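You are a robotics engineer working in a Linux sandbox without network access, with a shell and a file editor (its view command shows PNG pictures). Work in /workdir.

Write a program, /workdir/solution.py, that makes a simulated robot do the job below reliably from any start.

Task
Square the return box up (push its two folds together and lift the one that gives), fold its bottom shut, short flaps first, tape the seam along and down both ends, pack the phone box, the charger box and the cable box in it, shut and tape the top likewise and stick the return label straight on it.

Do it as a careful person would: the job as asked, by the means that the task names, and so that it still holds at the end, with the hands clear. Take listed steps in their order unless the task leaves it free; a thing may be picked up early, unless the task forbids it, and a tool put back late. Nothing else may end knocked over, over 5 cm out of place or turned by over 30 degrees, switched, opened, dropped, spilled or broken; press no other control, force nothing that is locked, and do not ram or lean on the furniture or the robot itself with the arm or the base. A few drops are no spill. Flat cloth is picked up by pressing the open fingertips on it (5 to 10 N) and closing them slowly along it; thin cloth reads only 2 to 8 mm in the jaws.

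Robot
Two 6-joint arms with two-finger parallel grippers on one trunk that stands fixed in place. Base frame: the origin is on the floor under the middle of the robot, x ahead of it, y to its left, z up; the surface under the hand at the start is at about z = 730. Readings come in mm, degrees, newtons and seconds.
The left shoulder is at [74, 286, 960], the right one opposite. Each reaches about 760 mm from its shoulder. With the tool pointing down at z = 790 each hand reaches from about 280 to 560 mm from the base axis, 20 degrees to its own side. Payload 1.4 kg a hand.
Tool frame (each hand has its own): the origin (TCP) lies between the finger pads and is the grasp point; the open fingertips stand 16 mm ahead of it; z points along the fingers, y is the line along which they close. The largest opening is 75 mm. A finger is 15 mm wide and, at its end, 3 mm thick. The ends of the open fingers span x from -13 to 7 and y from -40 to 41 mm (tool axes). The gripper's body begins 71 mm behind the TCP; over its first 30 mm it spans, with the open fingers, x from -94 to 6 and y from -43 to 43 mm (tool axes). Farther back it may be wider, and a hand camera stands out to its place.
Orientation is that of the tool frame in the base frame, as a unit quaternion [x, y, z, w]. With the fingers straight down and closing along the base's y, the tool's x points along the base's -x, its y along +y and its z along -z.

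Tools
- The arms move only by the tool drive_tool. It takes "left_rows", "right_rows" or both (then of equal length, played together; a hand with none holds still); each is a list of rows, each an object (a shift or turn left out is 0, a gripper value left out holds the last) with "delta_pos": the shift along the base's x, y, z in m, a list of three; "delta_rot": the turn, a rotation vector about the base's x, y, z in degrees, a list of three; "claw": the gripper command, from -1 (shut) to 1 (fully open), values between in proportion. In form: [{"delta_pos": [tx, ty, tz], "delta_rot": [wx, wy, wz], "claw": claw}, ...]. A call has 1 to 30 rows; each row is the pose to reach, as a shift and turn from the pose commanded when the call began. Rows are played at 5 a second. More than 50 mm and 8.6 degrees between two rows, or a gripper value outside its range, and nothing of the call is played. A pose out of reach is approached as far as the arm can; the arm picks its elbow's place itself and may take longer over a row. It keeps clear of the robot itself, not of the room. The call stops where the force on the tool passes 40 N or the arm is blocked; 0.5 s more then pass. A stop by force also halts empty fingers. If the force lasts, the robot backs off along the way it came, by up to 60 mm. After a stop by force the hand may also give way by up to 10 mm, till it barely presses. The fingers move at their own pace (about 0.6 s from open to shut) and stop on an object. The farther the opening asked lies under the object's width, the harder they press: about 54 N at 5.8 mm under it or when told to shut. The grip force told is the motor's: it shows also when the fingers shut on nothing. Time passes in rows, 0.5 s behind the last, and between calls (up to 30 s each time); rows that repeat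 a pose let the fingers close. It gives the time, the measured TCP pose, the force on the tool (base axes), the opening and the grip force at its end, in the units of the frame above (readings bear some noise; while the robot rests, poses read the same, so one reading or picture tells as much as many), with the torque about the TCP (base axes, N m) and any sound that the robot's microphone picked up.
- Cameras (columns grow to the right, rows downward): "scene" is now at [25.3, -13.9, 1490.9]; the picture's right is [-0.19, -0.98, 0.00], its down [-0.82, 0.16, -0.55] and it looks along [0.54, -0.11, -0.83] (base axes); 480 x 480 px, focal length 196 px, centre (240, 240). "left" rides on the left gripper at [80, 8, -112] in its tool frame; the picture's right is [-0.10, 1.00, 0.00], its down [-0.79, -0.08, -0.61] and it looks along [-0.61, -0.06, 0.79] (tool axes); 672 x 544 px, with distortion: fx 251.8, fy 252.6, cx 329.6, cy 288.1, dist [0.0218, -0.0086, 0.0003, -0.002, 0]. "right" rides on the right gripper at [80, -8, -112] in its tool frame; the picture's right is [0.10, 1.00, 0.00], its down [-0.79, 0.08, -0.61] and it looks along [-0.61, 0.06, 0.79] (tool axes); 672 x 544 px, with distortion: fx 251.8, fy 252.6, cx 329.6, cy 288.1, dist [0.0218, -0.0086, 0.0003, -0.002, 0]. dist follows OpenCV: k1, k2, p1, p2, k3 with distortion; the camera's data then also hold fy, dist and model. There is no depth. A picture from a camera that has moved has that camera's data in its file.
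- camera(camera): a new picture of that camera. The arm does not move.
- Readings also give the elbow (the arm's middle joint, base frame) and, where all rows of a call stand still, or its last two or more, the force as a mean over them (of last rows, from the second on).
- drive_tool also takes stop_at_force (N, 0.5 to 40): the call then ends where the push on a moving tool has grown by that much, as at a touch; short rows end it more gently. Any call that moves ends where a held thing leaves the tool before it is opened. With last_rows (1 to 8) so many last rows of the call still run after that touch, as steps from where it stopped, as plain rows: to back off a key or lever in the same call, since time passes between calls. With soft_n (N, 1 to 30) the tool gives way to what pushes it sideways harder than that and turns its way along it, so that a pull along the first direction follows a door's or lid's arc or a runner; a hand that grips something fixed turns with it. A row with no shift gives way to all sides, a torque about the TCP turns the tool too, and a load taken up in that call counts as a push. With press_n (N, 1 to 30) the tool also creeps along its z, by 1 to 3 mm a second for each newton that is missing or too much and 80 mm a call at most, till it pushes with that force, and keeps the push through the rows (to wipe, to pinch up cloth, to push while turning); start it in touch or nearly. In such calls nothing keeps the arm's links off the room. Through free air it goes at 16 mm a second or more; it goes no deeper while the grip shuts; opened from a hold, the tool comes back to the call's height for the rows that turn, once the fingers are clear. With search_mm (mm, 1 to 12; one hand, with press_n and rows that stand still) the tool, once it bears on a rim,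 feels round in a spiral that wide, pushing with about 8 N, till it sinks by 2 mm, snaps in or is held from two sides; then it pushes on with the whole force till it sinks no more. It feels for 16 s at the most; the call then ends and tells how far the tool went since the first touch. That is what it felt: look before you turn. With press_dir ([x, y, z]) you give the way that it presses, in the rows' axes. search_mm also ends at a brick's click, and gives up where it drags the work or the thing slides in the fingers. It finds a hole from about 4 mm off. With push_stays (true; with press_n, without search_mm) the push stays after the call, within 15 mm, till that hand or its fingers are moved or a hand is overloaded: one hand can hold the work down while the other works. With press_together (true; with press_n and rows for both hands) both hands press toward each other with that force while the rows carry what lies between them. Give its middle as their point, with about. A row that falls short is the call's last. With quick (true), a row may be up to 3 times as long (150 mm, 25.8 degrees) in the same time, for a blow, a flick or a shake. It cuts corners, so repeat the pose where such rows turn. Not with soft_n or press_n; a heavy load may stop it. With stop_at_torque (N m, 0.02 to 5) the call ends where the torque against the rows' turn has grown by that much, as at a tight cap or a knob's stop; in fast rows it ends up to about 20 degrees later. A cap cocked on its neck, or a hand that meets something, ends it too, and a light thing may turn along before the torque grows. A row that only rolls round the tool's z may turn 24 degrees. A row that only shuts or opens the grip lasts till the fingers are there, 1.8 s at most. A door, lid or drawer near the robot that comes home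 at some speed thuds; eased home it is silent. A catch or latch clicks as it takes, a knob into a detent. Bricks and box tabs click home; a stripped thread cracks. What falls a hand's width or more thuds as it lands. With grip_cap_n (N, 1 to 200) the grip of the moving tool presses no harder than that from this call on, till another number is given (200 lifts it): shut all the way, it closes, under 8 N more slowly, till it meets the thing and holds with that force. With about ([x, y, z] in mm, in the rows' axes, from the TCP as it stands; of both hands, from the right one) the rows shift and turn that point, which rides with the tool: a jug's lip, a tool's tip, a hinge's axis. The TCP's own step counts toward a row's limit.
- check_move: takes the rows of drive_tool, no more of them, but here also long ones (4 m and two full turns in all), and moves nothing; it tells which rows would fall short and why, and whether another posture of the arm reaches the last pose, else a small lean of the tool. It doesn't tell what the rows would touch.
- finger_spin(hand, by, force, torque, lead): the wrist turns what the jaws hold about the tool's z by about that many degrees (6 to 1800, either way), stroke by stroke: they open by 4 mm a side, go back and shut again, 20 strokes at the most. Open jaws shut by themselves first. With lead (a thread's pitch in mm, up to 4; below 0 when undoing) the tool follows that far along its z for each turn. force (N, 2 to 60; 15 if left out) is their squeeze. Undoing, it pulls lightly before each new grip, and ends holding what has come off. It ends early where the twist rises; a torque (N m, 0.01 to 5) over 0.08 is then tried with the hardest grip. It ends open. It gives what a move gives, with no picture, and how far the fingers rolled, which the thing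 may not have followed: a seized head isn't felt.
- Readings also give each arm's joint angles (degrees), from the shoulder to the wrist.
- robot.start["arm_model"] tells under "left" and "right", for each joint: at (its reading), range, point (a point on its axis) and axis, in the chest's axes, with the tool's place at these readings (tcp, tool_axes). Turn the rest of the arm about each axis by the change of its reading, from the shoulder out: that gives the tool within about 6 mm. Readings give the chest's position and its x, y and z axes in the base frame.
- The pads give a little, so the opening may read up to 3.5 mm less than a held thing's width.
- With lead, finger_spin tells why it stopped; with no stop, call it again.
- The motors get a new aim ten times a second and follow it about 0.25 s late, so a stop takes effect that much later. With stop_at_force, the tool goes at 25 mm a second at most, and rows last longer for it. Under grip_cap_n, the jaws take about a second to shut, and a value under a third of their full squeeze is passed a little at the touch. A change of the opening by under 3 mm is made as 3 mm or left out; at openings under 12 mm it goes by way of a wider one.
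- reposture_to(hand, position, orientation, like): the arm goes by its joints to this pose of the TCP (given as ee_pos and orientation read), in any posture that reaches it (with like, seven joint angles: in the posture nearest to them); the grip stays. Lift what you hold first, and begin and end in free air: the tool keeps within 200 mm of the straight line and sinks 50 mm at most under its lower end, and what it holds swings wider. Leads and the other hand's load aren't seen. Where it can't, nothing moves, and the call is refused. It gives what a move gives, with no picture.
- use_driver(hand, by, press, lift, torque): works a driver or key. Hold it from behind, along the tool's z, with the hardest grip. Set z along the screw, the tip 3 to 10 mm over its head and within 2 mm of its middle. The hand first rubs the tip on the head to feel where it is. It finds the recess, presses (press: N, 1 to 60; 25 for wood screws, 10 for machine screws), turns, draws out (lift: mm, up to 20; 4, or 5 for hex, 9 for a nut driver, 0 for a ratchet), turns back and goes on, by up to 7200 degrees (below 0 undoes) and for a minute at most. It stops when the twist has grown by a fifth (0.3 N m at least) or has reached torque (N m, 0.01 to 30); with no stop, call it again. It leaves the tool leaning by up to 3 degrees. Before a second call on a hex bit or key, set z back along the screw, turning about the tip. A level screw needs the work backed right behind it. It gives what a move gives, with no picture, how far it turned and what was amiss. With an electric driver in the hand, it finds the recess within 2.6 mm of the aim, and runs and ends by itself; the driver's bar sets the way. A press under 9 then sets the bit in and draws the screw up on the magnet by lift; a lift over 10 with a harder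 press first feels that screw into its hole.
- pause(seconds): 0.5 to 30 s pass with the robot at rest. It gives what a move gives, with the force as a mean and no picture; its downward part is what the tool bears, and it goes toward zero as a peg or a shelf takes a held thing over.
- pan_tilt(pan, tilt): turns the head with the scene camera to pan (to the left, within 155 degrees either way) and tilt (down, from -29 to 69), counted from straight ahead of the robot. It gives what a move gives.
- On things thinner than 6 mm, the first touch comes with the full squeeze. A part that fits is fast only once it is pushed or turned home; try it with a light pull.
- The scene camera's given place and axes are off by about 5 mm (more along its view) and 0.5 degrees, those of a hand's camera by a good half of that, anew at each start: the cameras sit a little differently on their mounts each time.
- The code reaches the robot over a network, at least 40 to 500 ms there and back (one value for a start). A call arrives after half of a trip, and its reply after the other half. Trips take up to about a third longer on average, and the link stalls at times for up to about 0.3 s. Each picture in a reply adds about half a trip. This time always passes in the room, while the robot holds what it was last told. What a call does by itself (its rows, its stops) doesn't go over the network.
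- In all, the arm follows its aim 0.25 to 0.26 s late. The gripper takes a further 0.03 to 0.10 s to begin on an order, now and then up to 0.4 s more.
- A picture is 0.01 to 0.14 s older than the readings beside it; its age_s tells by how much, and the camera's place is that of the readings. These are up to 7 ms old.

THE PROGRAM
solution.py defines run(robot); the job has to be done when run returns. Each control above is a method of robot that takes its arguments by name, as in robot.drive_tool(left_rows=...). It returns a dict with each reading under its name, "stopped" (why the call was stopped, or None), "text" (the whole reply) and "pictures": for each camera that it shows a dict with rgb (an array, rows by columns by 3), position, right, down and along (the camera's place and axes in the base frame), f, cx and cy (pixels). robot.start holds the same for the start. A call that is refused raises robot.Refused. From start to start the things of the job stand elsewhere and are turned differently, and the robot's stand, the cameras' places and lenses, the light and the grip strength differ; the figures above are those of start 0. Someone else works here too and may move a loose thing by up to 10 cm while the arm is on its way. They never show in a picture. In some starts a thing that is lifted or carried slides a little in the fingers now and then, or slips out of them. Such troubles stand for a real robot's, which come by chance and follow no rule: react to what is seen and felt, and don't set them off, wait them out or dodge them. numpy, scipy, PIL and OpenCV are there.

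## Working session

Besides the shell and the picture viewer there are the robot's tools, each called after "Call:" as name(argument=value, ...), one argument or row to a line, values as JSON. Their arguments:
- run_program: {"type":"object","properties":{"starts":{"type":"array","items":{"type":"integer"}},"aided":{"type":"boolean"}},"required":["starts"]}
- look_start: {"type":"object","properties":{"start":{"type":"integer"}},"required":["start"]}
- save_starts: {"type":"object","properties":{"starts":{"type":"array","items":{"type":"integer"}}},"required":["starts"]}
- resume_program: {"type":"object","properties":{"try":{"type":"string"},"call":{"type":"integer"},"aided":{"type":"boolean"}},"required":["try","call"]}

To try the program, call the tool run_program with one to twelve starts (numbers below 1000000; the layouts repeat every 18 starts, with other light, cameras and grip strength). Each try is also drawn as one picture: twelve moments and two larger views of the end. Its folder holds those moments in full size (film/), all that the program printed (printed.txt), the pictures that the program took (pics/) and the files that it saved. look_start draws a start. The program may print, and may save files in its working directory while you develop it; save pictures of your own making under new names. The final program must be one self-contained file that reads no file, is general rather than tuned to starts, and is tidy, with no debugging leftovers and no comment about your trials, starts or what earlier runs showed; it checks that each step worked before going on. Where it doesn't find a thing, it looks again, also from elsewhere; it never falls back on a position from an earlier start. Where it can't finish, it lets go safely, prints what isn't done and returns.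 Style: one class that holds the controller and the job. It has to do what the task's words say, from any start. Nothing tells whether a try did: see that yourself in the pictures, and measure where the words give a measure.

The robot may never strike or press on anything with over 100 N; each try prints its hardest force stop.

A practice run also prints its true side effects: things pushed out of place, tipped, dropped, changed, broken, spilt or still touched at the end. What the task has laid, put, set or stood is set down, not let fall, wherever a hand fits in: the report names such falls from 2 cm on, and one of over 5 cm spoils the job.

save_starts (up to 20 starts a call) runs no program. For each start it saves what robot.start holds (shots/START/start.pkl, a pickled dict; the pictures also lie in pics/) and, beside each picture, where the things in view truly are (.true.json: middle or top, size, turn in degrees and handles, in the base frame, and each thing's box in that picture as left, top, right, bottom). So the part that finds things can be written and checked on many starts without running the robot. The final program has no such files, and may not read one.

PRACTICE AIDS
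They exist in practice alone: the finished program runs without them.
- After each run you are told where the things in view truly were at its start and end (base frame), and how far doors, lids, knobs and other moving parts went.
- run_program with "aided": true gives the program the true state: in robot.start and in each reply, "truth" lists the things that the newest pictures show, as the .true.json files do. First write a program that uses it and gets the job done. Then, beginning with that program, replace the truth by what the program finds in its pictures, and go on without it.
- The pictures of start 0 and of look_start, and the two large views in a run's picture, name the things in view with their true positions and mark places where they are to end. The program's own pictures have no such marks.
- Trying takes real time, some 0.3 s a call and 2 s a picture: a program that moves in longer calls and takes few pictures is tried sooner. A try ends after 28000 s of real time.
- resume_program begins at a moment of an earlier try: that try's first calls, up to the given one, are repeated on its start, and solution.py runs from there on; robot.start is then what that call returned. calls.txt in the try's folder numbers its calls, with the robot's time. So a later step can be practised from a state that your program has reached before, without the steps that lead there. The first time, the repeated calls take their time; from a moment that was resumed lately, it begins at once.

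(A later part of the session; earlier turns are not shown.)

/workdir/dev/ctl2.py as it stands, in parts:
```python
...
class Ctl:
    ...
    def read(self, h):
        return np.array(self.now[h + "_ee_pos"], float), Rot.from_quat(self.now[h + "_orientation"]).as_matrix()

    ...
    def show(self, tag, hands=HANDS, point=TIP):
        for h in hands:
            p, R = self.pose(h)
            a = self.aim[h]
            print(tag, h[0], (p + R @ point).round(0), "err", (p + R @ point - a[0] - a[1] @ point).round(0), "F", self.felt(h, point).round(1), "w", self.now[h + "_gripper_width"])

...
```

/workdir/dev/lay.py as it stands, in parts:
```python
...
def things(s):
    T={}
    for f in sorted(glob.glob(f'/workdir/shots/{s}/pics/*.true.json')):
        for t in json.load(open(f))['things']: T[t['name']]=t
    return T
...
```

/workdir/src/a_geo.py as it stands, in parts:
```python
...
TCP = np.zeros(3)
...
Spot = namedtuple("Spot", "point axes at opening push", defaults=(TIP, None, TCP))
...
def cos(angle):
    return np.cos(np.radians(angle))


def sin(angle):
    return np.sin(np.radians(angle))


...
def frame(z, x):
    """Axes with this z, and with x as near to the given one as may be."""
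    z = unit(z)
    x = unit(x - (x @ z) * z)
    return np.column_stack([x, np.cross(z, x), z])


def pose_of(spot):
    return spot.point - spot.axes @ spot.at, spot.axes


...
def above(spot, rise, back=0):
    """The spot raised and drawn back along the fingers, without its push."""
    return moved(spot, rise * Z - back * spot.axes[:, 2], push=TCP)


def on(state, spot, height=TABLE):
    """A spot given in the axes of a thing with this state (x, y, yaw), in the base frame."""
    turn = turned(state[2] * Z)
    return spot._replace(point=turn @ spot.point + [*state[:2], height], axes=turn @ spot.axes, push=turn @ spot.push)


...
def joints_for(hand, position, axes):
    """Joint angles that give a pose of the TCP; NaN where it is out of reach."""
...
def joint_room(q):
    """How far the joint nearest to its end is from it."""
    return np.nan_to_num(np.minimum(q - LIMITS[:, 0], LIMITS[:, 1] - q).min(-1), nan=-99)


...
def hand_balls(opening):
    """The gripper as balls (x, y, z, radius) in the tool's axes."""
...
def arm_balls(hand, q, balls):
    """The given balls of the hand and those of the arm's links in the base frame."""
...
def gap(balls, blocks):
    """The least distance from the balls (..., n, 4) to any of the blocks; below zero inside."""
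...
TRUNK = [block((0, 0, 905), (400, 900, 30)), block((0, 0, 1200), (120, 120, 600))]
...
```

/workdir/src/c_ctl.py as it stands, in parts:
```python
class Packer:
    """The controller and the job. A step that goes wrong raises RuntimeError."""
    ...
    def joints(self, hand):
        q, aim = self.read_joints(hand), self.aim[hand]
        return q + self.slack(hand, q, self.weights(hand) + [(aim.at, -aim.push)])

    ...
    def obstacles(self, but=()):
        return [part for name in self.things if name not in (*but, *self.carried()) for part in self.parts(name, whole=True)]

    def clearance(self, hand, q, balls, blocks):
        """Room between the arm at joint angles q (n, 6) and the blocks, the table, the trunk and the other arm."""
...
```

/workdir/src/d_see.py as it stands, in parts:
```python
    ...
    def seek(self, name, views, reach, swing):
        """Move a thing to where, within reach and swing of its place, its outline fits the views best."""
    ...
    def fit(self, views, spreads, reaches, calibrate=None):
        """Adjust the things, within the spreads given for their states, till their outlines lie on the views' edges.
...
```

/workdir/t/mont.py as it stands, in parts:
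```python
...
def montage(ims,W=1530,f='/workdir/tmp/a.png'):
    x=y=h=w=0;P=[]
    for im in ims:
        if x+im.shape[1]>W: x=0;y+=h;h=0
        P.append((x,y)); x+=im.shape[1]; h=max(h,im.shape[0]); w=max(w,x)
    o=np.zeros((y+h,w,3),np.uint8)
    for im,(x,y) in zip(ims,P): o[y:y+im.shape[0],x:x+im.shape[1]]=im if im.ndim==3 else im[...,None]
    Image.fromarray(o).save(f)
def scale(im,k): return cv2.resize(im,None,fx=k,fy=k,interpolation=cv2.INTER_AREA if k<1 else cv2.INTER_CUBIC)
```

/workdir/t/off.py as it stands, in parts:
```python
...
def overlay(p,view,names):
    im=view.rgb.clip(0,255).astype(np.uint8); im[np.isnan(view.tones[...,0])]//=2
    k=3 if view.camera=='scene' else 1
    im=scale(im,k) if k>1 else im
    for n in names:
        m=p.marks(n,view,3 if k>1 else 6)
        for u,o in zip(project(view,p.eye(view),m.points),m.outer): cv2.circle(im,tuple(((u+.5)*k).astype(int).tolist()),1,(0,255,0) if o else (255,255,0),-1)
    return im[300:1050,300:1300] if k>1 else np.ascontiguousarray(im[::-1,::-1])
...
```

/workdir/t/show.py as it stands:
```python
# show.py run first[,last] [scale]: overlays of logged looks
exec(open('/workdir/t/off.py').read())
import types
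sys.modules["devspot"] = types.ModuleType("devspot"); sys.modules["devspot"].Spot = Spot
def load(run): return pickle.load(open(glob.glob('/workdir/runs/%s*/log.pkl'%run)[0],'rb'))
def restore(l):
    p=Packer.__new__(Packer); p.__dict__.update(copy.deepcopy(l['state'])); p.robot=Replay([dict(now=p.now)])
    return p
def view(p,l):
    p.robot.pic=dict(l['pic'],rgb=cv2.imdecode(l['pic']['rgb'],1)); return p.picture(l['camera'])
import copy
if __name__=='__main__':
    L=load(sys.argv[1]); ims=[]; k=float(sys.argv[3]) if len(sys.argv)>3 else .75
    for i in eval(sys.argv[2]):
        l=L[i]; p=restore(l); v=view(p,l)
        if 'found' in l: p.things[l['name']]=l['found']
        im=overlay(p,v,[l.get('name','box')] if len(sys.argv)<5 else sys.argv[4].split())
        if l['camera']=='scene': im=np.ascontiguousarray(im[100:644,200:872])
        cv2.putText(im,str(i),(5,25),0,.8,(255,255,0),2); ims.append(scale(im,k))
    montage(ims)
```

Call:
run_program(
  starts=[0,1,2,3],
  aided=true,
)

```text
start 0: the program ran to its end; ended at 498 s after 233 calls; force stops 0; side effects: none; picture: runs/106_start0/film.png
truly, at the start (base frame, mm): phone box middle [428.0, 156.0, 745.0], turned 108.0 degrees; return box inside top [496.0, -292.0, 803.0], turned -90.0 degrees; charger box middle [393.0, -133.0, 747.0], turned 3.0 degrees; cable box middle [475.0, 35.0, 743.0], turned -9.0 degrees; return label middle [695.0, -27.0, 805.0], turned -95.0 degrees; return box left bottom flap middle [459.0, -267.0, 738.0], turned to 0.0 degrees (shut 90.0, open 0.0); return box front bottom flap middle [455.0, -292.0, 732.0], turned to 0.0 degrees (shut 90.0, open 0.0); return box left wall middle [536.0, -267.0, 738.0], turned to 2.0 degrees (shut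 90.0, open 0.0); return box back bottom flap middle [454.0, -432.0, 741.0], turned to 0.0 degrees (shut 90.0, open 0.0); return box right bottom flap middle [458.0, -457.0, 734.0], turned to -0.0 degrees (shut 90.0, open 0.0); return box back wall middle [535.0, -432.0, 741.0], turned to 178.0 degrees (shut 90.0, open 0.0); return box left top flap middle [613.0, -267.0, 738.0], turned to 0.0 degrees (shut 90.0, open 0.0); return box front top flap middle [617.0, -292.0, 732.0], turned to 0.0 degrees (shut 90.0, open 0.0); return box back top flap middle [617.0, -432.0, 741.0], turned to 0.0 degrees (shut 90.0, open 0.0)
truly, at the end (base frame, mm): phone box middle [329.0, 209.0, 745.0], turned 180.0 degrees; charger box middle [462.0, 211.0, 747.0], turned -90.0 degrees; cable box middle [553.0, 223.0, 743.0], turned 90.0 degrees; return label middle [695.0, -27.0, 805.0], turned -95.0 degrees; red tape gun middle [515.0, -648.0, 759.0], turned 5.0 degrees
truly, parts that move: return box left bottom flap turns from 90 (shut) to 0 (open) degrees: 0 at the start, 0 to 0 on the way, 0 at the end; return box front bottom flap turns from 90 (shut) to 0 (open) degrees: 0 at the start, 0 to 0.1 on the way, 0.1 at the end; return box left wall turns from 90 (shut) to 0 (open) degrees: 2 at the start, 2 to 135 on the way, 86.5 at the end; return box back bottom flap turns from 90 (shut) to 0 (open) degrees: 0 at the start, 0 to 0 on the way, 0 at the end; return box right bottom flap turns from 90 (shut) to 0 (open) degrees: -0 at the start, -0 to -0 on the way, -0 at the end; return box back wall turns from 90 (shut) to 0 (open) degrees: 178 at the start, 45 to 178 on the way, 93.5 at the end; return box left top flap turns from 90 (shut) to 0 (open) degrees: 0 at the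 start, 0 to 0 on the way, 0 at the end; return box front top flap turns from 90 (shut) to 0 (open) degrees: 0 at the start, 0 to 0.1 on the way, 0.1 at the end
@ survey0 0 gauge [-1.  -1.7  0.2] share 0.90
@ square_up0 38 look#20 cable  554 232 90 | err 3 9 0 | exp 1 -7 0 | 0.73 62
look#39 box  400 -34 -82 87 0 4 -1 0 | err 1 -1 0 0 0 4 -1 0 | exp 0 -34 2 | 0.96 314
@ stand_up0 154 TROUBLE 154 RuntimeError('no free way for the right hand') ['stand_up:1242', 'approach:1159', 'travel:623', 'route:614']
   review (np.float64(0.99), 'l', 87, 1, 4, 0, 0) (np.float64(0.96), 'l', 87, 1, 3, 0, 0) (np.float64(0.58), 'l', 74, 5, -1, -7, -2) l[-1 0 1] w22.1 r[0 0 2] w5.0
@ stand_up1 167 TROUBLE 167 RuntimeError('no free way for the right hand') ['stand_up:1242', 'approach:1159', 'travel:623', 'route:614']
   review (np.float64(0.99), 'l', 87, 1, 4, -1, 0) (np.float64(0.96), 'l', 87, 1, 2, 0, 0) (np.float64(0.62), 'l', 76, 8, -4, -7, -4) l[-1 1 0] w43.9 r[1 1 3] w5.0
@ stand_up2 180 TROUBLE 180 RuntimeError('no free way for the right hand') ['stand_up:1242', 'approach:1159', 'travel:623', 'route:614']
   review (np.float64(1.0), 'l', 87, 0, 4, -1, 0) (np.float64(0.96), 'l', 87, 0, 3, -1, -1) (np.float64(0.61), 'l', 76, 7, -3, -7, -4) l[-1 1 1] w66.0 r[-1 1 1] w5.0
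@ stand_up3 193 TROUBLE 193 RuntimeError('no free way for the right hand') ['stand_up:1242', 'approach:1159', 'travel:623', 'route:614']
   review (np.float64(0.98), 'l', 87, -1, 4, -1, -1) (np.float64(0.96), 'l', 87, -1, 3, -1, -1) (np.float64(0.55), 'l', 74, 7, -2, -5, -2) l[-2 1 1] w75.0 r[0 1 2] w5.0
@ stand_up4 206 TROUBLE 206 RuntimeError('no free way for the right hand') ['stand_up:1242', 'approach:1159', 'travel:623', 'route:614']
   review (np.float64(0.99), 'l', 87, -1, 4, -1, -1) (np.float64(0.96), 'l', 87, 0, 3, -1, -1) (np.float64(0.62), 'l', 76, 7, -3, -7, -3) l[-2 1 1] w75.0 r[0 0 2] w5.0
@ put_gun_back0 219 Not done: stand the box bottom up; fold the bottom shut; tape the bottom; turn the box over; stand the box upright; pack the phone box; pack the charger box; pack the cable box; fold the top shut; tape the top; take the label; lay the label on the box; press the label on straight. Last trouble: no free way for the right hand.
end 233 t498 cpu 78

start 1: the program ran to its end; ended at 468 s after 227 calls; force stops 0; side effects: none; picture: runs/106_start1/film.png
truly, at the start (base frame, mm): return box middle [358.0, -168.0, 732.0], turned -122.0 degrees; phone box middle [478.0, 89.0, 745.0], turned -159.0 degrees; return box inside top [325.0, -147.0, 803.0], turned -122.0 degrees; charger box middle [328.0, 98.0, 747.0], turned -152.0 degrees; cable box middle [525.0, 236.0, 743.0], turned -3.0 degrees; return label middle [622.0, 25.0, 805.0], turned -89.0 degrees; return box left wall middle [371.0, -147.0, 738.0], turned to 2.0 degrees (shut 90.0, open 0.0); return box left top flap middle [437.0, -188.0, 738.0], turned to 0.0 degrees (shut 90.0, open 0.0); return box front top flap middle [427.0, -211.0, 732.0], turned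 to 0.0 degrees (shut 90.0, open 0.0); return box left bottom flap middle [306.0, -106.0, 738.0], turned to 0.0 degrees (shut 90.0, open 0.0); return box back wall middle [283.0, -286.0, 741.0], turned to 178.0 degrees (shut 90.0, open 0.0); return box front bottom flap middle [289.0, -125.0, 732.0], turned to 0.0 degrees (shut 90.0, open 0.0); return box back top flap middle [352.0, -330.0, 741.0], turned to 0.0 degrees (shut 90.0, open 0.0); return box back bottom flap middle [215.0, -243.0, 741.0], turned to 0.0 degrees (shut 90.0, open 0.0); label feeder middle [648.0, 26.0, 767.0], turned -89.0 degrees; red tape gun middle [462.0, -545.0, 759.0], turned -10.0 degrees
truly, at the end (base frame, mm): phone box middle [342.0, 216.0, 745.0], turned -179.0 degrees; charger box middle [340.0, 304.0, 747.0], turned -179.0 degrees; cable box middle [525.0, 236.0, 743.0], turned -3.0 degrees; return label middle [622.0, 25.0, 805.0], turned -89.0 degrees; red tape gun middle [465.0, -541.0, 759.0], turned -11.0 degrees
truly, parts that move: return box left wall turns from 90 (shut) to 0 (open) degrees: 2 at the start, 2 to 135 on the way, 85.7 at the end; return box left top flap turns from 90 (shut) to 0 (open) degrees: 0 at the start, 0 to 0 on the way, 0 at the end; return box front top flap turns from 90 (shut) to 0 (open) degrees: 0 at the start, 0 to 0.1 on the way, 0.1 at the end; return box left bottom flap turns from 90 (shut) to 0 (open) degrees: 0 at the start, 0 to 0 on the way, 0 at the end; return box back wall turns from 90 (shut) to 0 (open) degrees: 178 at the start, 45 to 178 on the way, 94.3 at the end; return box front bottom flap turns from 90 (shut) to 0 (open) degrees: 0 at the start, 0 to 0.1 on the way, 0.1 at the end; return box back top flap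 turns from 90 (shut) to 0 (open) degrees: 0 at the start, 0 to 0 on the way, 0 at the end; return box back bottom flap turns from 90 (shut) to 0 (open) degrees: 0 at the start, 0 to 0 on the way, 0 at the end
@ survey0 0 gauge [-16.2   1.3  -0.7] share 0.82
@ square_up0 38 look#29 gun  432 -554 -11 | err -7 -5 0 | exp 8 11 0 | 0.86 109
look#37 box  396 -26 -82 87 2 7 1 1 | err 21 3 12 1 2 7 1 1 | exp 2 -34 1 | 0.91 316
@ stand_up0 141 TROUBLE 141 RuntimeError('no free way for the right hand') ['stand_up:1242', 'approach:1159', 'travel:623', 'route:614']
   review (np.float64(0.88), 'l', 86, 4, 8, 2, 2) (np.float64(0.84), 'l', 86, 4, 4, 3, 2) (np.float64(0.45), 's', 90, 90, 90, 91, 92) l[-1 0 0] w21.9 r[0 1 3] w27.5
@ stand_up1 155 TROUBLE 155 RuntimeError('no free way for the right hand') ['stand_up:1242', 'approach:1159', 'travel:623', 'route:614']
   review (np.float64(0.9), 'l', 87, 5, 7, 1, 2) (np.float64(0.85), 'l', 87, 4, 4, -1, 2) (np.float64(0.46), 's', 89, 90, 90, 90, 91) l[-1 0 0] w44.0 r[0 0 3] w49.5
@ stand_up2 169 TROUBLE 169 RuntimeError('no free way for the right hand') ['stand_up:1242', 'approach:1159', 'travel:623', 'route:614']
   review (np.float64(0.89), 'l', 88, 3, 7, 0, 1) (np.float64(0.87), 'l', 88, 3, 6, 0, 1) (np.float64(0.47), 's', 90, 90, 90, 90, 91) l[-1 0 0] w66.0 r[0 0 2] w71.6
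@ stand_up3 183 TROUBLE 183 RuntimeError('no free way for the right hand') ['stand_up:1242', 'approach:1159', 'travel:623', 'route:614']
   review (np.float64(0.92), 'l', 88, 4, 8, 1, 2) (np.float64(0.89), 'l', 88, 3, 6, 0, 1) (np.float64(0.47), 's', 91, 89, 90, 89, 91) l[-1 1 1] w75.0 r[0 0 2] w75.0
@ stand_up4 197 TROUBLE 197 RuntimeError('no free way for the right hand') ['stand_up:1242', 'approach:1159', 'travel:623', 'route:614']
   review (np.float64(0.9), 'l', 88, 4, 7, 0, 2) (np.float64(0.86), 'l', 88, 3, 5, 0, 2) (np.float64(0.46), 's', 91, 90, 90, 90, 91) l[-1 1 0] w75.0 r[0 0 2] w75.0
@ put_gun_back0 211 Not done: stand the box bottom up; fold the bottom shut; tape the bottom; turn the box over; stand the box upright; pack the phone box; pack the charger box; pack the cable box; fold the top shut; tape the top; take the label; lay the label on the box; press the label on straight. Last trouble: no free way for the right hand.
end 227 t468 cpu 77

start 2: the program ran to its end; ended at 355 s after 151 calls; force stops 0; side effects: none; picture: runs/106_start2/film.png
truly, at the start (base frame, mm): return box middle [369.0, -13.0, 732.0], turned -125.0 degrees; phone box middle [421.0, 278.0, 745.0], turned -112.0 degrees; return box inside top [337.0, 10.0, 803.0], turned -125.0 degrees; charger box middle [587.0, -27.0, 747.0], turned -16.0 degrees; cable box middle [544.0, 250.0, 743.0], turned -77.0 degrees; return label middle [682.0, 88.0, 805.0], turned -92.0 degrees; return box left bottom flap middle [320.0, 53.0, 738.0], turned to 0.0 degrees (shut 90.0, open 0.0); return box right top flap middle [337.0, -192.0, 734.0], turned to -0.0 degrees (shut 90.0, open 0.0); return box front bottom flap middle [303.0, 34.0, 732.0], turned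 to 0.0 degrees (shut 90.0, open 0.0); red tape gun middle [539.0, -512.0, 759.0], turned 33.0 degrees; return box back top flap middle [355.0, -174.0, 741.0], turned to 0.0 degrees (shut 90.0, open 0.0); return box left wall middle [384.0, 8.0, 738.0], turned to 2.0 degrees (shut 90.0, open 0.0); return box right wall middle [274.0, -148.0, 734.0], turned to 2.0 degrees (shut 90.0, open 0.0); return box back wall middle [288.0, -127.0, 741.0], turned to 178.0 degrees (shut 90.0, open 0.0); return box left top flap middle [447.0, -37.0, 738.0], turned to 0.0 degrees (shut 90.0, open 0.0); return box right bottom flap middle [211.0, -103.0, 734.0], turned to -0.0 degrees (shut 90.0, open 0.0)
truly, at the end (base frame, mm): return box middle [369.0, -13.0, 732.0], turned -125.0 degrees; phone box middle [421.0, 278.0, 745.0], turned -112.0 degrees; return box inside top [337.0, 10.0, 803.0], turned -125.0 degrees; charger box middle [328.0, 305.0, 747.0], turned 59.0 degrees; cable box middle [544.0, 250.0, 743.0], turned -77.0 degrees; return label middle [682.0, 88.0, 805.0], turned -92.0 degrees; red tape gun middle [539.0, -512.0, 759.0], turned 33.0 degrees
truly, parts that move: return box left bottom flap turns from 90 (shut) to 0 (open) degrees: 0 at the start, 0 to 0 on the way, 0 at the end; return box right top flap turns from 90 (shut) to 0 (open) degrees: -0 at the start, -0 to -0 on the way, -0 at the end; return box front bottom flap turns from 90 (shut) to 0 (open) degrees: 0 at the start, 0 to 0 on the way, 0 at the end; return box back top flap turns from 90 (shut) to 0 (open) degrees: 0 at the start, 0 to 0 on the way, 0 at the end; return box left wall turns from 90 (shut) to 0 (open) degrees: 2 at the start, 2 to 2 on the way, 2 at the end; return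 box right wall turns from 90 (shut) to 0 (open) degrees: 2 at the start, 2 to 2 on the way, 2 at the end; return box back wall turns from 90 (shut) to 0 (open) degrees: 178 at the start, 178 to 178 on the way, 178 at the end; return box left top flap turns from 90 (shut) to 0 (open) degrees: 0 at the start, 0 to 0 on the way, 0 at the end
']
   review (np.float64(0.92), 'l', 2, 0, 0, 0, 0) (np.float64(0.89), 'l', 2, 0, 0, 0, 0) (np.float64(0.44), 's', 88, 90, 90, 88, 84) l[-1 -2 1] w22.0 r[0 -1 1] w75.0
@ square_up1 69   ! 73 drive_tool [('right hand out of reach, approached as far as the arm can', 'row 16 (row 16: the arm would meet the other arm; short by 6.0 mm and 1.0 degrees)')]
TROUBLE 75 RuntimeError('right hand out of reach, approached as far as the arm can') ['slide:1016', 'travel:631', 'go:510', 'play:538']
   review (np.float64(0.94), 'l', 2, 0, 0, 0, 0) (np.float64(0.91), 'l', 2, 0, 0, 0, 0) (np.float64(0.46), 's', 88, 90, 90, 87, 85) l[-2 0 2] w22.0 r[0 2 1] w75.0
@ square_up2 89   ! 93 drive_tool [('right hand out of reach, approached as far as the arm can', 'row 16 (row 16: the arm would meet the other arm; short by 7.0 mm and 1.0 degrees)')]
TROUBLE 95 RuntimeError('right hand out of reach, approached as far as the arm can') ['slide:1016', 'travel:631', 'go:510', 'play:538']
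   review (np.float64(0.91), 'l', 2, 0, 0, 0, 0) (np.float64(0.89), 'l', 2, 0, 0, 0, 0) (np.float64(0.45), 's', 88, 90, 90, 87, 84) l[-2 0 1] w22.0 r[0 1 2] w75.0
@ square_up3 109   ! 113 drive_tool [('right hand out of reach, approached as far as the arm can', 'row 16 (row 16: the arm would meet the other arm; short by 6.0 mm and 1.0 degrees)')]
TROUBLE 115 RuntimeError('right hand out of reach, approached as far as the arm can') ['slide:1016', 'travel:631', 'go:510', 'play:538']
   review (np.float64(0.91), 'l', 2, 0, 0, 0, 0) (np.float64(0.89), 'l', 2, 0, 0, 0, 0) (np.float64(0.45), 'l', 27, 3, -2, 13, 0) l[-1 -1 1] w22.0 r[1 2 3] w75.0
@ square_up4 129   ! 133 drive_tool [('right hand out of reach, approached as far as the arm can', 'row 16 (row 16: the arm would meet the other arm; short by 3.0 mm and 1.0 degrees)')]
TROUBLE 135 RuntimeError('right hand out of reach, approached as far as the arm can') ['slide:1016', 'travel:631', 'go:510', 'play:538']
   review (np.float64(0.91), 'l', 2, 0, 0, 0, 0) (np.float64(0.88), 'l', 2, 0, 0, 0, 0) (np.float64(0.46), 's', 88, 90, 90, 89, 86) l[-1 -1 1] w22.0 r[1 1 1] w75.0
Not done: square the box up; stand the box bottom up; fold the bottom shut; tape the bottom; turn the box over; stand the box upright; pack the phone box; pack the charger box; pack the cable box; fold the top shut; tape the top; take the label; lay the label on the box; press the label on straight. Last trouble: right hand out of reach, approached as far as the arm can.
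end 151 t355 cpu 41

start 3: the program ran to its end; ended at 1175 s after 625 calls; force stops 0; side effects: wc cable is still touched; picture: runs/106_start3/film.png
truly, at the start (base frame, mm): phone box middle [564.0, 112.0, 745.0], turned -26.0 degrees; return box inside top [482.0, -200.0, 803.0], turned -119.0 degrees; charger box middle [406.0, -47.0, 747.0], turned -159.0 degrees; cable box middle [563.0, -55.0, 743.0], turned -8.0 degrees; return label middle [701.0, -34.0, 805.0], turned -94.0 degrees; return box back bottom flap middle [379.0, -303.0, 741.0], turned to 0.0 degrees (shut 90.0, open 0.0); return box front bottom flap middle [445.0, -180.0, 732.0], turned to 0.0 degrees (shut 90.0, open 0.0); return box right bottom flap middle [370.0, -327.0, 734.0], turned to -0.0 degrees (shut 90.0, open 0.0); return box left bottom flap middle [461.0, -160.0, 738.0], turned to 0.0 degrees (shut 90.0, open 0.0); return box back wall middle [450.0, -342.0, 741.0], turned to 178.0 degrees (shut 90.0, open 0.0); return box left wall middle [529.0, -197.0, 738.0], turned to 2.0 degrees (shut 90.0, open 0.0); return box back top flap middle [522.0, -381.0, 741.0], turned to 0.0 degrees (shut 90.0, open 0.0); return box left top flap middle [597.0, -234.0, 738.0], turned to 0.0 degrees (shut 90.0, open 0.0)
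truly, at the end (base frame, mm): return box middle [434.0, -73.0, 777.0], turned -124.0 degrees; phone box middle [378.0, -35.0, 752.0], turned 55.0 degrees; return box inside top [375.0, -33.0, 738.0], turned -124.0 degrees; charger box middle [381.0, -6.0, 784.0], turned 146.0 degrees; cable box middle [567.0, 251.0, 816.0], turned -60.0 degrees; return label middle [701.0, -34.0, 805.0], turned -94.0 degrees; red tape gun middle [388.0, -546.0, 759.0], turned 45.0 degrees; return box left top flap middle [429.0, 47.0, 855.0], turned to 0.0 degrees (shut 90.0, open 0.0); return box left wall middle [429.0, 47.0, 777.0], turned to 89.9 degrees (shut 90.0, open 0.0); return box left bottom flap middle [409.0, 18.0, 736.0], turned to 89.8 degrees (shut 90.0, open 0.0); label feeder middle [727.0, -36.0, 767.0], turned -94.0 degrees; return box back top flap middle [315.0, 7.0, 859.0], turned to 0.4 degrees (shut 90.0, open 0.0); return box back wall middle [315.0, 7.0, 777.0], turned to 90.1 degrees (shut 90.0, open 0.0); return box front top flap middle [435.0, -73.0, 859.0], turned to -0.8 degrees (shut 90.0, open 0.0); return box back bottom flap middle [345.0, -13.0, 732.0], turned to 90.0 degrees (shut 90.0, open 0.0); return box front bottom flap middle [405.0, -53.0, 732.0], turned to 90.1 degrees (shut 90.0, open 0.0)
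truly, parts that move: return box back bottom flap turns from 90 (shut) to 0 (open) degrees: 0 at the start, -29.1 to 90.3 on the way, 90 at the end; return box front bottom flap turns from 90 (shut) to 0 (open) degrees: 0 at the start, -2.3 to 90.3 on the way, 90.1 at the end; return box right bottom flap turns from 90 (shut) to 0 (open) degrees: -0 at the start, -0 to 113.8 on the way, 89.8 at the end; return box left bottom flap turns from 90 (shut) to 0 (open) degrees: 0 at the start, 0 to 117.5 on the way, 89.8 at the end; return box back wall turns from 90 (shut) to 0 (open) degrees: 178 at the start, 45 to 178 on the way, 90.1 at the end; return box left wall turns from 90 (shut) to 0 (open) degrees: 2 at the start, 2 to 135 on the way, 89.9 at the end; return box back top flap turns from 90 (shut) to 0 (open) degrees: 0 at the start, -0.3 to 1.6 on the way, 0.4 at the end; return box left top flap turns from 90 (shut) to 0 (open) degrees: 0 at the start, 0 to 0 on the way, 0 at the end
@ survey0 0 gauge [-9.5 -5.6  1.1] share 0.89
@ square_up0 38 look#39 box  401 -25 -82 86 -2 5 -2 -2 | err 1 -1 0 0 -2 5 -2 -2 | exp -1 -29 1 | 0.90 314
@ stand_up0 151 @ crease0 170 look#57 box FAIL 469 -183 -63 89 100 100 3 0 | err 1 -18 -1 1 13 -12 3 2 | exp 0 0 0 | 0.11 175
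TROUBLE 211 RuntimeError('the box is not where it should be') ['fold_long:1329', 'approach:1161', 'look:1808', 'look:949']
   review (np.float64(0.86), 's', 88, 99, 100, 2, -3) (np.float64(0.8), 's', 88, 54, 61, 2, -3) (np.float64(0.75), 's', 88, 5, 61, 3, -3) l[-1 1 1] w66.7 r[0 0 1] w75.0
@ crease1 225 look#79 box FAIL 486 -195 -56 87 100 100 1 -4 | err 13 -16 0 0 18 -12 1 -1 | exp 0 0 0 | 0.39 153
TROUBLE 277 RuntimeError('the box is not where it should be') ['fold_long:1329', 'approach:1161', 'look:1808', 'look:949']
   review (np.float64(0.88), 's', 88, 100, 101, 4, -3) (np.float64(0.84), 's', 88, 46, 59, 4, -3) (np.float64(0.79), 's', 88, 86, 89, 28, -3) l[-1 1 0] w67.5 r[0 0 2] w75.0
@ crease2 291 look#95 box FAIL 491 -190 -63 87 100 100 2 -3 | err 11 -15 0 0 10 -14 2 -1 | exp 0 0 0 | 0.51 149
TROUBLE 327 RuntimeError('the box is not where it should be') ['fold_long:1329', 'approach:1161', 'look:1808', 'look:949']
   review (np.float64(0.89), 's', 88, 102, 100, 3, -3) (np.float64(0.82), 's', 88, 49, 53, 3, -3) (np.float64(0.78), 's', 88, 86, 88, 30, -3) l[-1 1 1] w67.5 r[0 0 1] w75.0
@ crease3 341 TROUBLE 393 RuntimeError('the box has been moved') ['crease:1356', 'fold_long:1329', 'approach:1162']
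   review (np.float64(0.85), 's', 88, 101, 103, 3, -3) (np.float64(0.8), 's', 87, 49, 58, 3, -3) (np.float64(0.78), 's', 88, 83, 88, 31, -4) l[-2 1 1] w66.7 r[1 1 2] w75.0
@ crease4 407 @ seal0 475 @ lay_down0 539 look#161 box  461 -134 -76 90 -3 2 -2 -1 | err 23 5 12 180 -3 2 -3 -1 | exp 22 7 1 | 0.90 302
@ stand_up1 556 @ phone0 574 @ charger0 589 @ cable0 604 look#178 cable FAIL 562 253 121 | err 12 -2 1 | exp 0 0 0 | 0.48 58
TROUBLE 606 RuntimeError('the cable is not where it should be') ['pack:1513', 'take:957', 'look:1808', 'look:949']
   review (np.float64(0.83), 's', 90, -3, 0, -2, -1) (np.float64(0.8), 's', 90, -3, 0, -2, -1) (np.float64(0.73), 's', 90, -2, 54, 0, -1) l[-2 -1 1] w75.0 r[0 0 2] w47.7
@ cable1 620 TROUBLE 625 RuntimeError('the left hand cannot reach its aim') ['pack:1516', 'travel:620']
ERR 625 KeyboardInterrupt() [('script', 1859), ('work', 1645), ('attempt', 1838)]
end 625 t1175 cpu 77
```

```bash
cd /workdir && for s in 0 1 2 3; do d=runs/106_start$s; echo $s $(ls $d/pics/*.png | wc -l) $(ls -l --time-style=+%T $d/pics/*.png | awk '{print $6}' | sort | sed -n '1p;$p') $(ls -l --time-style=+%T $d/film.png $d/calls.txt | awk '{print $6}'); done; nproc; grep -c camera runs/106_start3/calls.txt; grep -n "look#\|@\|held\|short\|long" runs/106_start3/full.txt | sed -n 14,44p | cut -c1-150
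```

```text
0 67 00:00:00 00:00:00 00:00:00 00:00:00
1 66 00:00:00 00:00:00 00:00:00 00:00:00
2 40 00:00:00 00:00:00 00:00:00 00:00:00
3 187 00:00:00 00:00:00 00:00:00 00:00:00
2
184
20:114 look#32 gun  394 -533 46 | err 3 1 0 | exp -4 -10 1 | 0.88 110
21:117 look#33 box  409 -118 -81 2 0 0 0 0 | err 2 1 0 | exp -2 -4 0 | 0.87 328
22:122 look#36 box  408 -119 -81 2 0 0 0 0 | err 0 0 0 | exp 1 1 0 | 0.79 333
34:148 look#39 box  401 -25 -82 86 -2 5 -2 -2 | err 1 -1 0 0 -2 5 -2 -2 | exp -1 -29 1 | 0.90 314
35:151 @ stand_up0
36:153 look#42 box  401 -24 -82 86 -2 4 -3 -3 | err 2 1 0 0 -2 4 -3 -3 | exp 0 -1 0 | 0.86 324
39:167 look#45 box  475 -196 -63 78 0 2 3 0 | err 0 -2 0 0 0 2 3 -1 | exp 5 -16 -1 | 0.84 291
40:170 @ crease0
41:172 look#48 box  474 -195 -64 79 0 0 2 0 | err 0 -1 0 0 0 0 1 -1 | exp 0 -1 0 | 0.81 268
42:180    short l[-1 0 2] w2.7 r[8 3 2] w0.0
43:187 look#51 box  469 -183 -63 89 0 54 3 0 | err 0 -2 0 0 0 0 3 -1 | exp 0 1 0 | 0.87 327
44:192 look#54 box  469 -184 -63 89 6 54 1 -1 | err 0 -3 0 0 6 0 1 -2 | exp 0 1 0 | 0.78 381
45:200    short l[-7 -2 -8] w0.0 r[1 1 -1] w2.7
46:207    held l[1 1 -1] w0.0 r[4 -2 -5] w75.0
47:208 look#57 box FAIL 469 -183 -63 89 100 100 3 0 | err 1 -18 -1 1 13 -12 3 2 | exp 0 0 0 | 0.11 175
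49:225 @ crease1
50:227 look#64 box  466 -169 -63 88 100 96 1 -8 | err 1 -3 0 1 30 30 1 -6 | exp -1 2 -1 | 0.79 268
51:238 look#67 box  486 -194 -51 87 98 97 2 -2 | err 0 -2 0 0 28 31 3 0 | exp -6 -18 -13 | 0.86 324
52:242 look#70 box  487 -195 -51 87 99 95 -1 -9 | err 1 -3 0 0 29 29 1 -7 | exp -1 1 0 | 0.76 263
53:253 look#73 box  486 -195 -56 87 99 87 1 -4 | err 0 -1 0 0 29 21 3 -1 | exp -6 -17 -8 | 0.89 312
54:258 look#76 box  486 -196 -56 86 88 87 -2 -5 | err -1 -3 0 -1 18 21 1 -2 | exp 1 2 0 | 0.77 421
55:266    short l[-8 2 -11] w0.0 r[-2 -1 -1] w2.7
56:273    held l[2 -2 -3] w0.0 r[2 -2 -5] w72.6
57:274 look#79 box FAIL 486 -195 -56 87 100 100 1 -4 | err 13 -16 0 0 18 -12 1 -1 | exp 0 0 0 | 0.39 153
59:291 @ crease2
60:292 look#86 box  473 -181 -57 88 104 95 2 -8 | err 1 -3 0 0 34 28 1 -6 | exp -2 1 -1 | 0.80 265
61:303 look#89 box  491 -190 -63 87 101 98 2 -3 | err 0 -1 0 0 31 32 3 -1 | exp -11 -22 -1 | 0.88 324
62:308 look#92 box  491 -192 -63 87 92 90 0 -5 | err 0 -4 0 -1 22 23 0 -3 | exp 0 2 0 | 0.78 397
63:316    short l[-9 1 -12] w0.0 r[-3 -2 -1] w2.7
64:323    held l[2 2 0] w0.0 r[2 -3 -8] w72.6
65:324 look#95 box FAIL 491 -190 -63 87 100 100 2 -3 | err 11 -15 0 0 10 -14 2 -1 | exp 0 0 0 | 0.51 149
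```

```bash
cd /workdir/t && cat room.py && cat > dbg.py <<'E'
exec(open('/workdir/t/show.py').read().split("if __name__")[0])
def marks(run): return pickle.load(open(glob.glob('/workdir/runs/%s*/marks.pkl'%run)[0],'rb'))
def at(run,name):
    p=Packer.__new__(Packer); p.__dict__.update(marks(run)[name][0]); return p
E
cat > t1.py <<'E'
exec(open('dbg.py').read())
p=at('106_start0','stand_up0')
state=p.things['box']; print(state)
for x,y in ((400,-34),(400,-67),(420,-34),(420,-67),(430,-50)):
  state[:2]=x,y
  hinge = 70 * cos(state[3]) * X - 46 * Y + (6 + 140 * sin(state[3])) * Z
  axes=frame(cos(38) * Y - sin(38) * Z, X); edge=hinge-70*Y-2*Z
  bite = Spot(edge + 15 * axes[:, 2] + 13 * axes[:, 1] * np.sign(axes[2, 1]), axes, TCP, 66)
  for back in (0,40,55):
    q=joints_for('right',*pose_of(on(state,above(bite,0,back))))
    b=arm_balls('right',q,hand_balls(66))
    print(x,y,back,q.round(),joint_room(q).round(),'trunk',gap(b,TRUNK).round(),'things',gap(b,p.obstacles()).round(),p.clearance('right',q[None],hand_balls(66),[]).round())
E
python3 t1.py; cd ..; python3 t/show.py 106_start3 '178,57,58,59' 0.9
```

```text
exec(open('show.py').read().split("if __name__")[0])
import traceback
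class Dry(Packer):
    def rec(s,h,spot):
        q=joints_for(h,*pose_of(spot))
        if not np.isnan(q[0]): q=q-s.give_at(h,spot)
        r=float(joint_room(q)); f=[x for x in traceback.extract_stack() if x.filename=='<string>' and x.name not in('go','travel','rec','shift','play','roll','pinch','unpinch','assume','watch','see_box')]
        j=-1 if np.isnan(q[0]) else int(np.minimum(q-LIMITS[:,0],LIMITS[:,1]-q).argmin())
        s.rooms.append((round(r),h[0],j,f[-1].name if f else '',f[-1].lineno if f else 0)); s.aim[h]=spot
        if spot.opening is not None: s.opening[h]=spot.opening
    def go(s,step=0,turn=0,rows=0,**paths):
        for h,p in paths.items():
            for sp in (p if isinstance(p,list) else [p]): s.rec(h,sp)
    def travel(s,h,spot,but=()): s.rec(h,spot)
    def assume(s,h,q): s.aim[h]=Spot(*tool_pose(h,q),TCP)
    def look(s,*a): return 0
    def miss(s,h): return TCP
    def move_gun(s,*a): s.things['gun']=GUN_STAND.copy()
    def grip(s,h,o,force=0): s.opening[h]=o; return s.cur
    def take(s,name,choose):
        s.cur=GRIPS[name][0]; r=Packer.take(s,name,choose); s.cur=3; return r
    def see_box(s): pass
    def slide(s,name,goal,top,slack):
        t,w=s.plan_slide(name,goal,top,slack[1]<180); s.rooms.append((10 if len(t)==2 else 0,'s',len(t),'slide',0)); s.things[name][:3]=goal
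def dry(state,stance='standing',shut=False,base=load('097')[4]):
    p=Dry.__new__(Dry); p.__dict__.update(copy.deepcopy(base['state'])); p.offsets={h:np.zeros(6) for h in HANDS}
    p.rooms=[]; p.cur=3; p.stance=stance; p.bottom_shut=shut; p.things['box']=np.array(state,float); return p
def scan(fn,base,stance='standing',shut=False,rest=(90,90,90,90,90),xs=(-30,-15,0,15,30),ys=(-30,0,30),yaws=(-10,0,10)):
    for a in yaws:
        for y in ys:
            row=[]
            for x in xs:
                p=dry(np.r_[base+[x,y,a],rest],stance,shut)
                try: fn(p)
                except RuntimeError as e: p.rooms.append((-88,'e',0,str(e)[:10],0))
                r=min(p.rooms); row.append('%3d%s%d:%-4d'%(r[0],r[1],r[2],r[4]))
            print('yaw %d y %d'%(base[2]+a,base[1]+y),*row)
[400.24 -33.98 -82.13  87.21   0.39   4.49  -1.08   0.39]
400 -34 0 [ 68.  13. 136.  -1. 133. -43.] 39.0 trunk -5.0 things 13.0 [-5.]
400 -34 40 [ 74.   6. 135.  11. 136. -36.] 40.0 trunk -11.0 things 22.0 [-11.]
400 -34 55 [ 76.   4. 135.  16. 137. -33.] 40.0 trunk -9.0 things 31.0 [-9.]
400 -67 0 [ 66.   7. 144.  -5. 132. -46.] 31.0 trunk -5.0 things 13.0 [-5.]
400 -67 40 [ 72.  -1. 143.   8. 135. -38.] 32.0 trunk -11.0 things 22.0 [-11.]
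400 -67 55 [ 74.  -3. 142.  14. 136. -35.] 33.0 trunk -9.0 things 31.0 [-9.]
420 -34 0 [ 65.  14. 135.  -4. 131. -47.] 40.0 trunk 6.0 things 13.0 [6.]
420 -34 40 [ 70.   7. 135.   7. 134. -41.] 40.0 trunk -1.0 things 22.0 [-1.]
420 -34 55 [ 72.   5. 135.  12. 135. -38.] 40.0 trunk -9.0 things 31.0 [-9.]
420 -67 0 [ 62.   8. 143.  -8. 130. -50.] 32.0 trunk 6.0 things 13.0 [6.]
420 -67 40 [ 68.   0. 143.   4. 133. -44.] 32.0 trunk -1.0 things 22.0 [-1.]
420 -67 55 [ 70.  -2. 142.   9. 134. -41.] 33.0 trunk -9.0 things 31.0 [-9.]
430 -50 0 [ 62.  12. 138.  -7. 130. -50.] 37.0 trunk 13.0 things 13.0 [13.]
430 -50 40 [ 67.   5. 138.   4. 133. -44.] 37.0 trunk -1.0 things 22.0 [-1.]
430 -50 55 [ 69.   2. 138.   8. 134. -42.] 37.0 trunk -9.0 things 31.0 [-9.]
```

View /workdir/tmp/a.png

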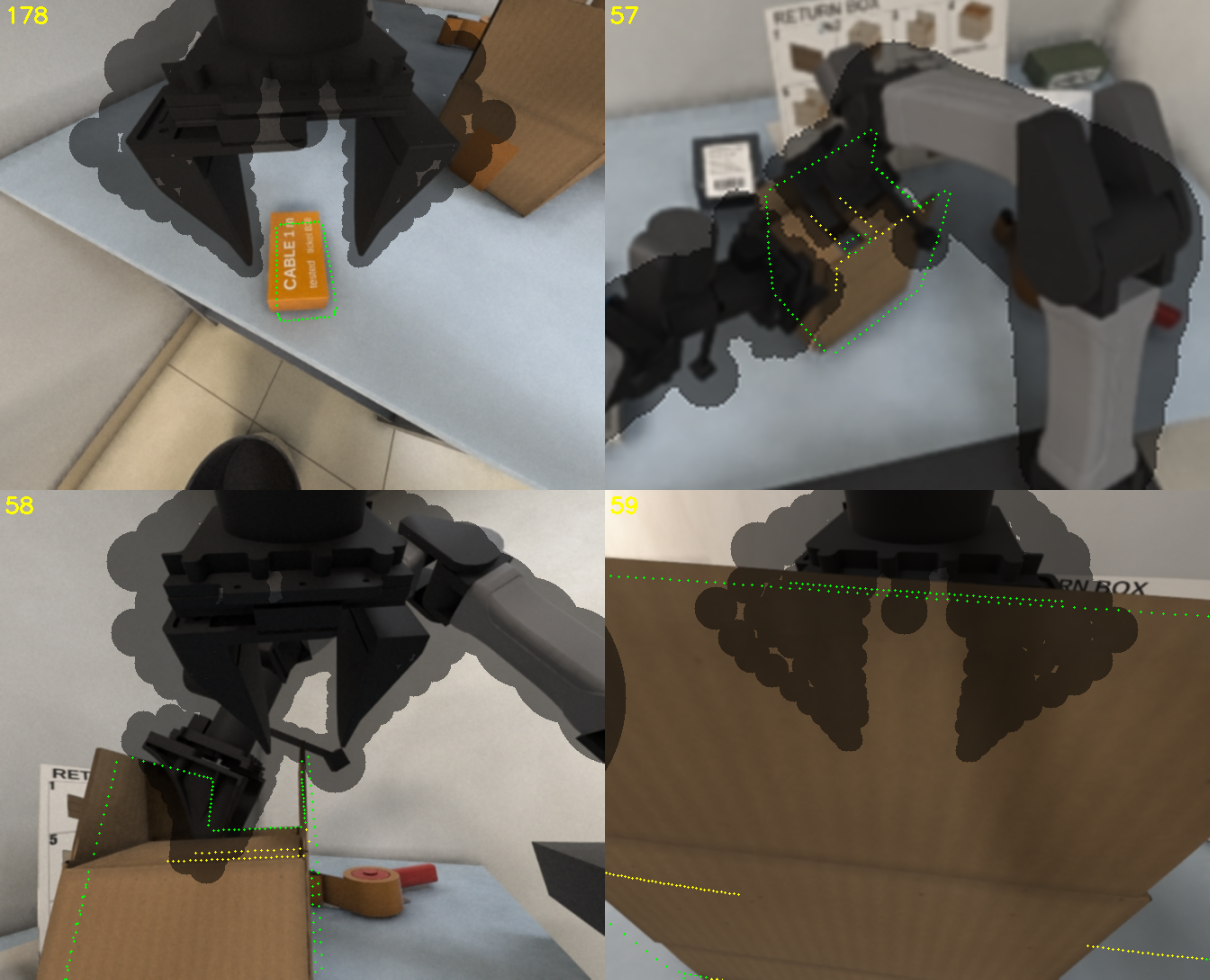

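```bash
cd /workdir/t && cat > t1.py <<'E'
exec(open('dbg.py').read())
ims=[]
for run,i in (('106_start3',178),('106_start0',20)):
    L=load(run); l=L[i]; p=restore(l); v=view(p,l); print(l['truth'],p.things['cable'],p.joints('left'))
    p.seek('cable',[v],24,12); print(p.things['cable']); 
    im=overlay(p,v,['cable']); ims.append(scale(np.ascontiguousarray(im[180:400,230:450]),2.5))
    for spans in ((8,),(5,),(3,2)):
        t=p.fit([v],{'cable':[12,12,8]},spans); print(p.things['cable'],t,v.nudge)
    im=overlay(p,v,['cable']); ims.append(scale(np.ascontiguousarray(im[180:400,230:450]),2.5))
montage(ims)
E
python3 t1.py
```

```text
[550.55 254.36 -59.88] [562.43 252.83 121.35] [  7.38  69.1   32.51  78.58  90.4  -50.99]
[574.43 240.83 121.35]
[575.41 239.35 120.56] {'cable': array([[23., 56.]])} [-0.    0.05 -0.09 -0.05  0.01  0.01]
[575.41 239.2  121.69] {'cable': array([[29., 58.]])} [ 0.    0.06 -0.08 -0.02  0.01  0.01]
[575.01 238.55 119.7 ] {'cable': array([[29., 58.]])} [ 0.01 -0.   -0.    0.    0.   -0.  ]
[551.23 223.16  90.19] [555. 225.  90.] [ 5.37 59.52 50.31 71.02 94.93 95.24]
[555. 228.  90.]
[553.95 232.05  89.92] {'cable': array([[25., 64.]])} [-0.01  0.13 -0.2  -0.03 -0.01 -0.01]
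[553.92 232.45  90.1 ] {'cable': array([[44., 62.]])} [ 0.    0.08 -0.09 -0.01 -0.   -0.  ]
[553.93 232.48  90.19] {'cable': array([[43., 62.]])} [ 0.    0.09 -0.09 -0.01 -0.   -0.  ]
```

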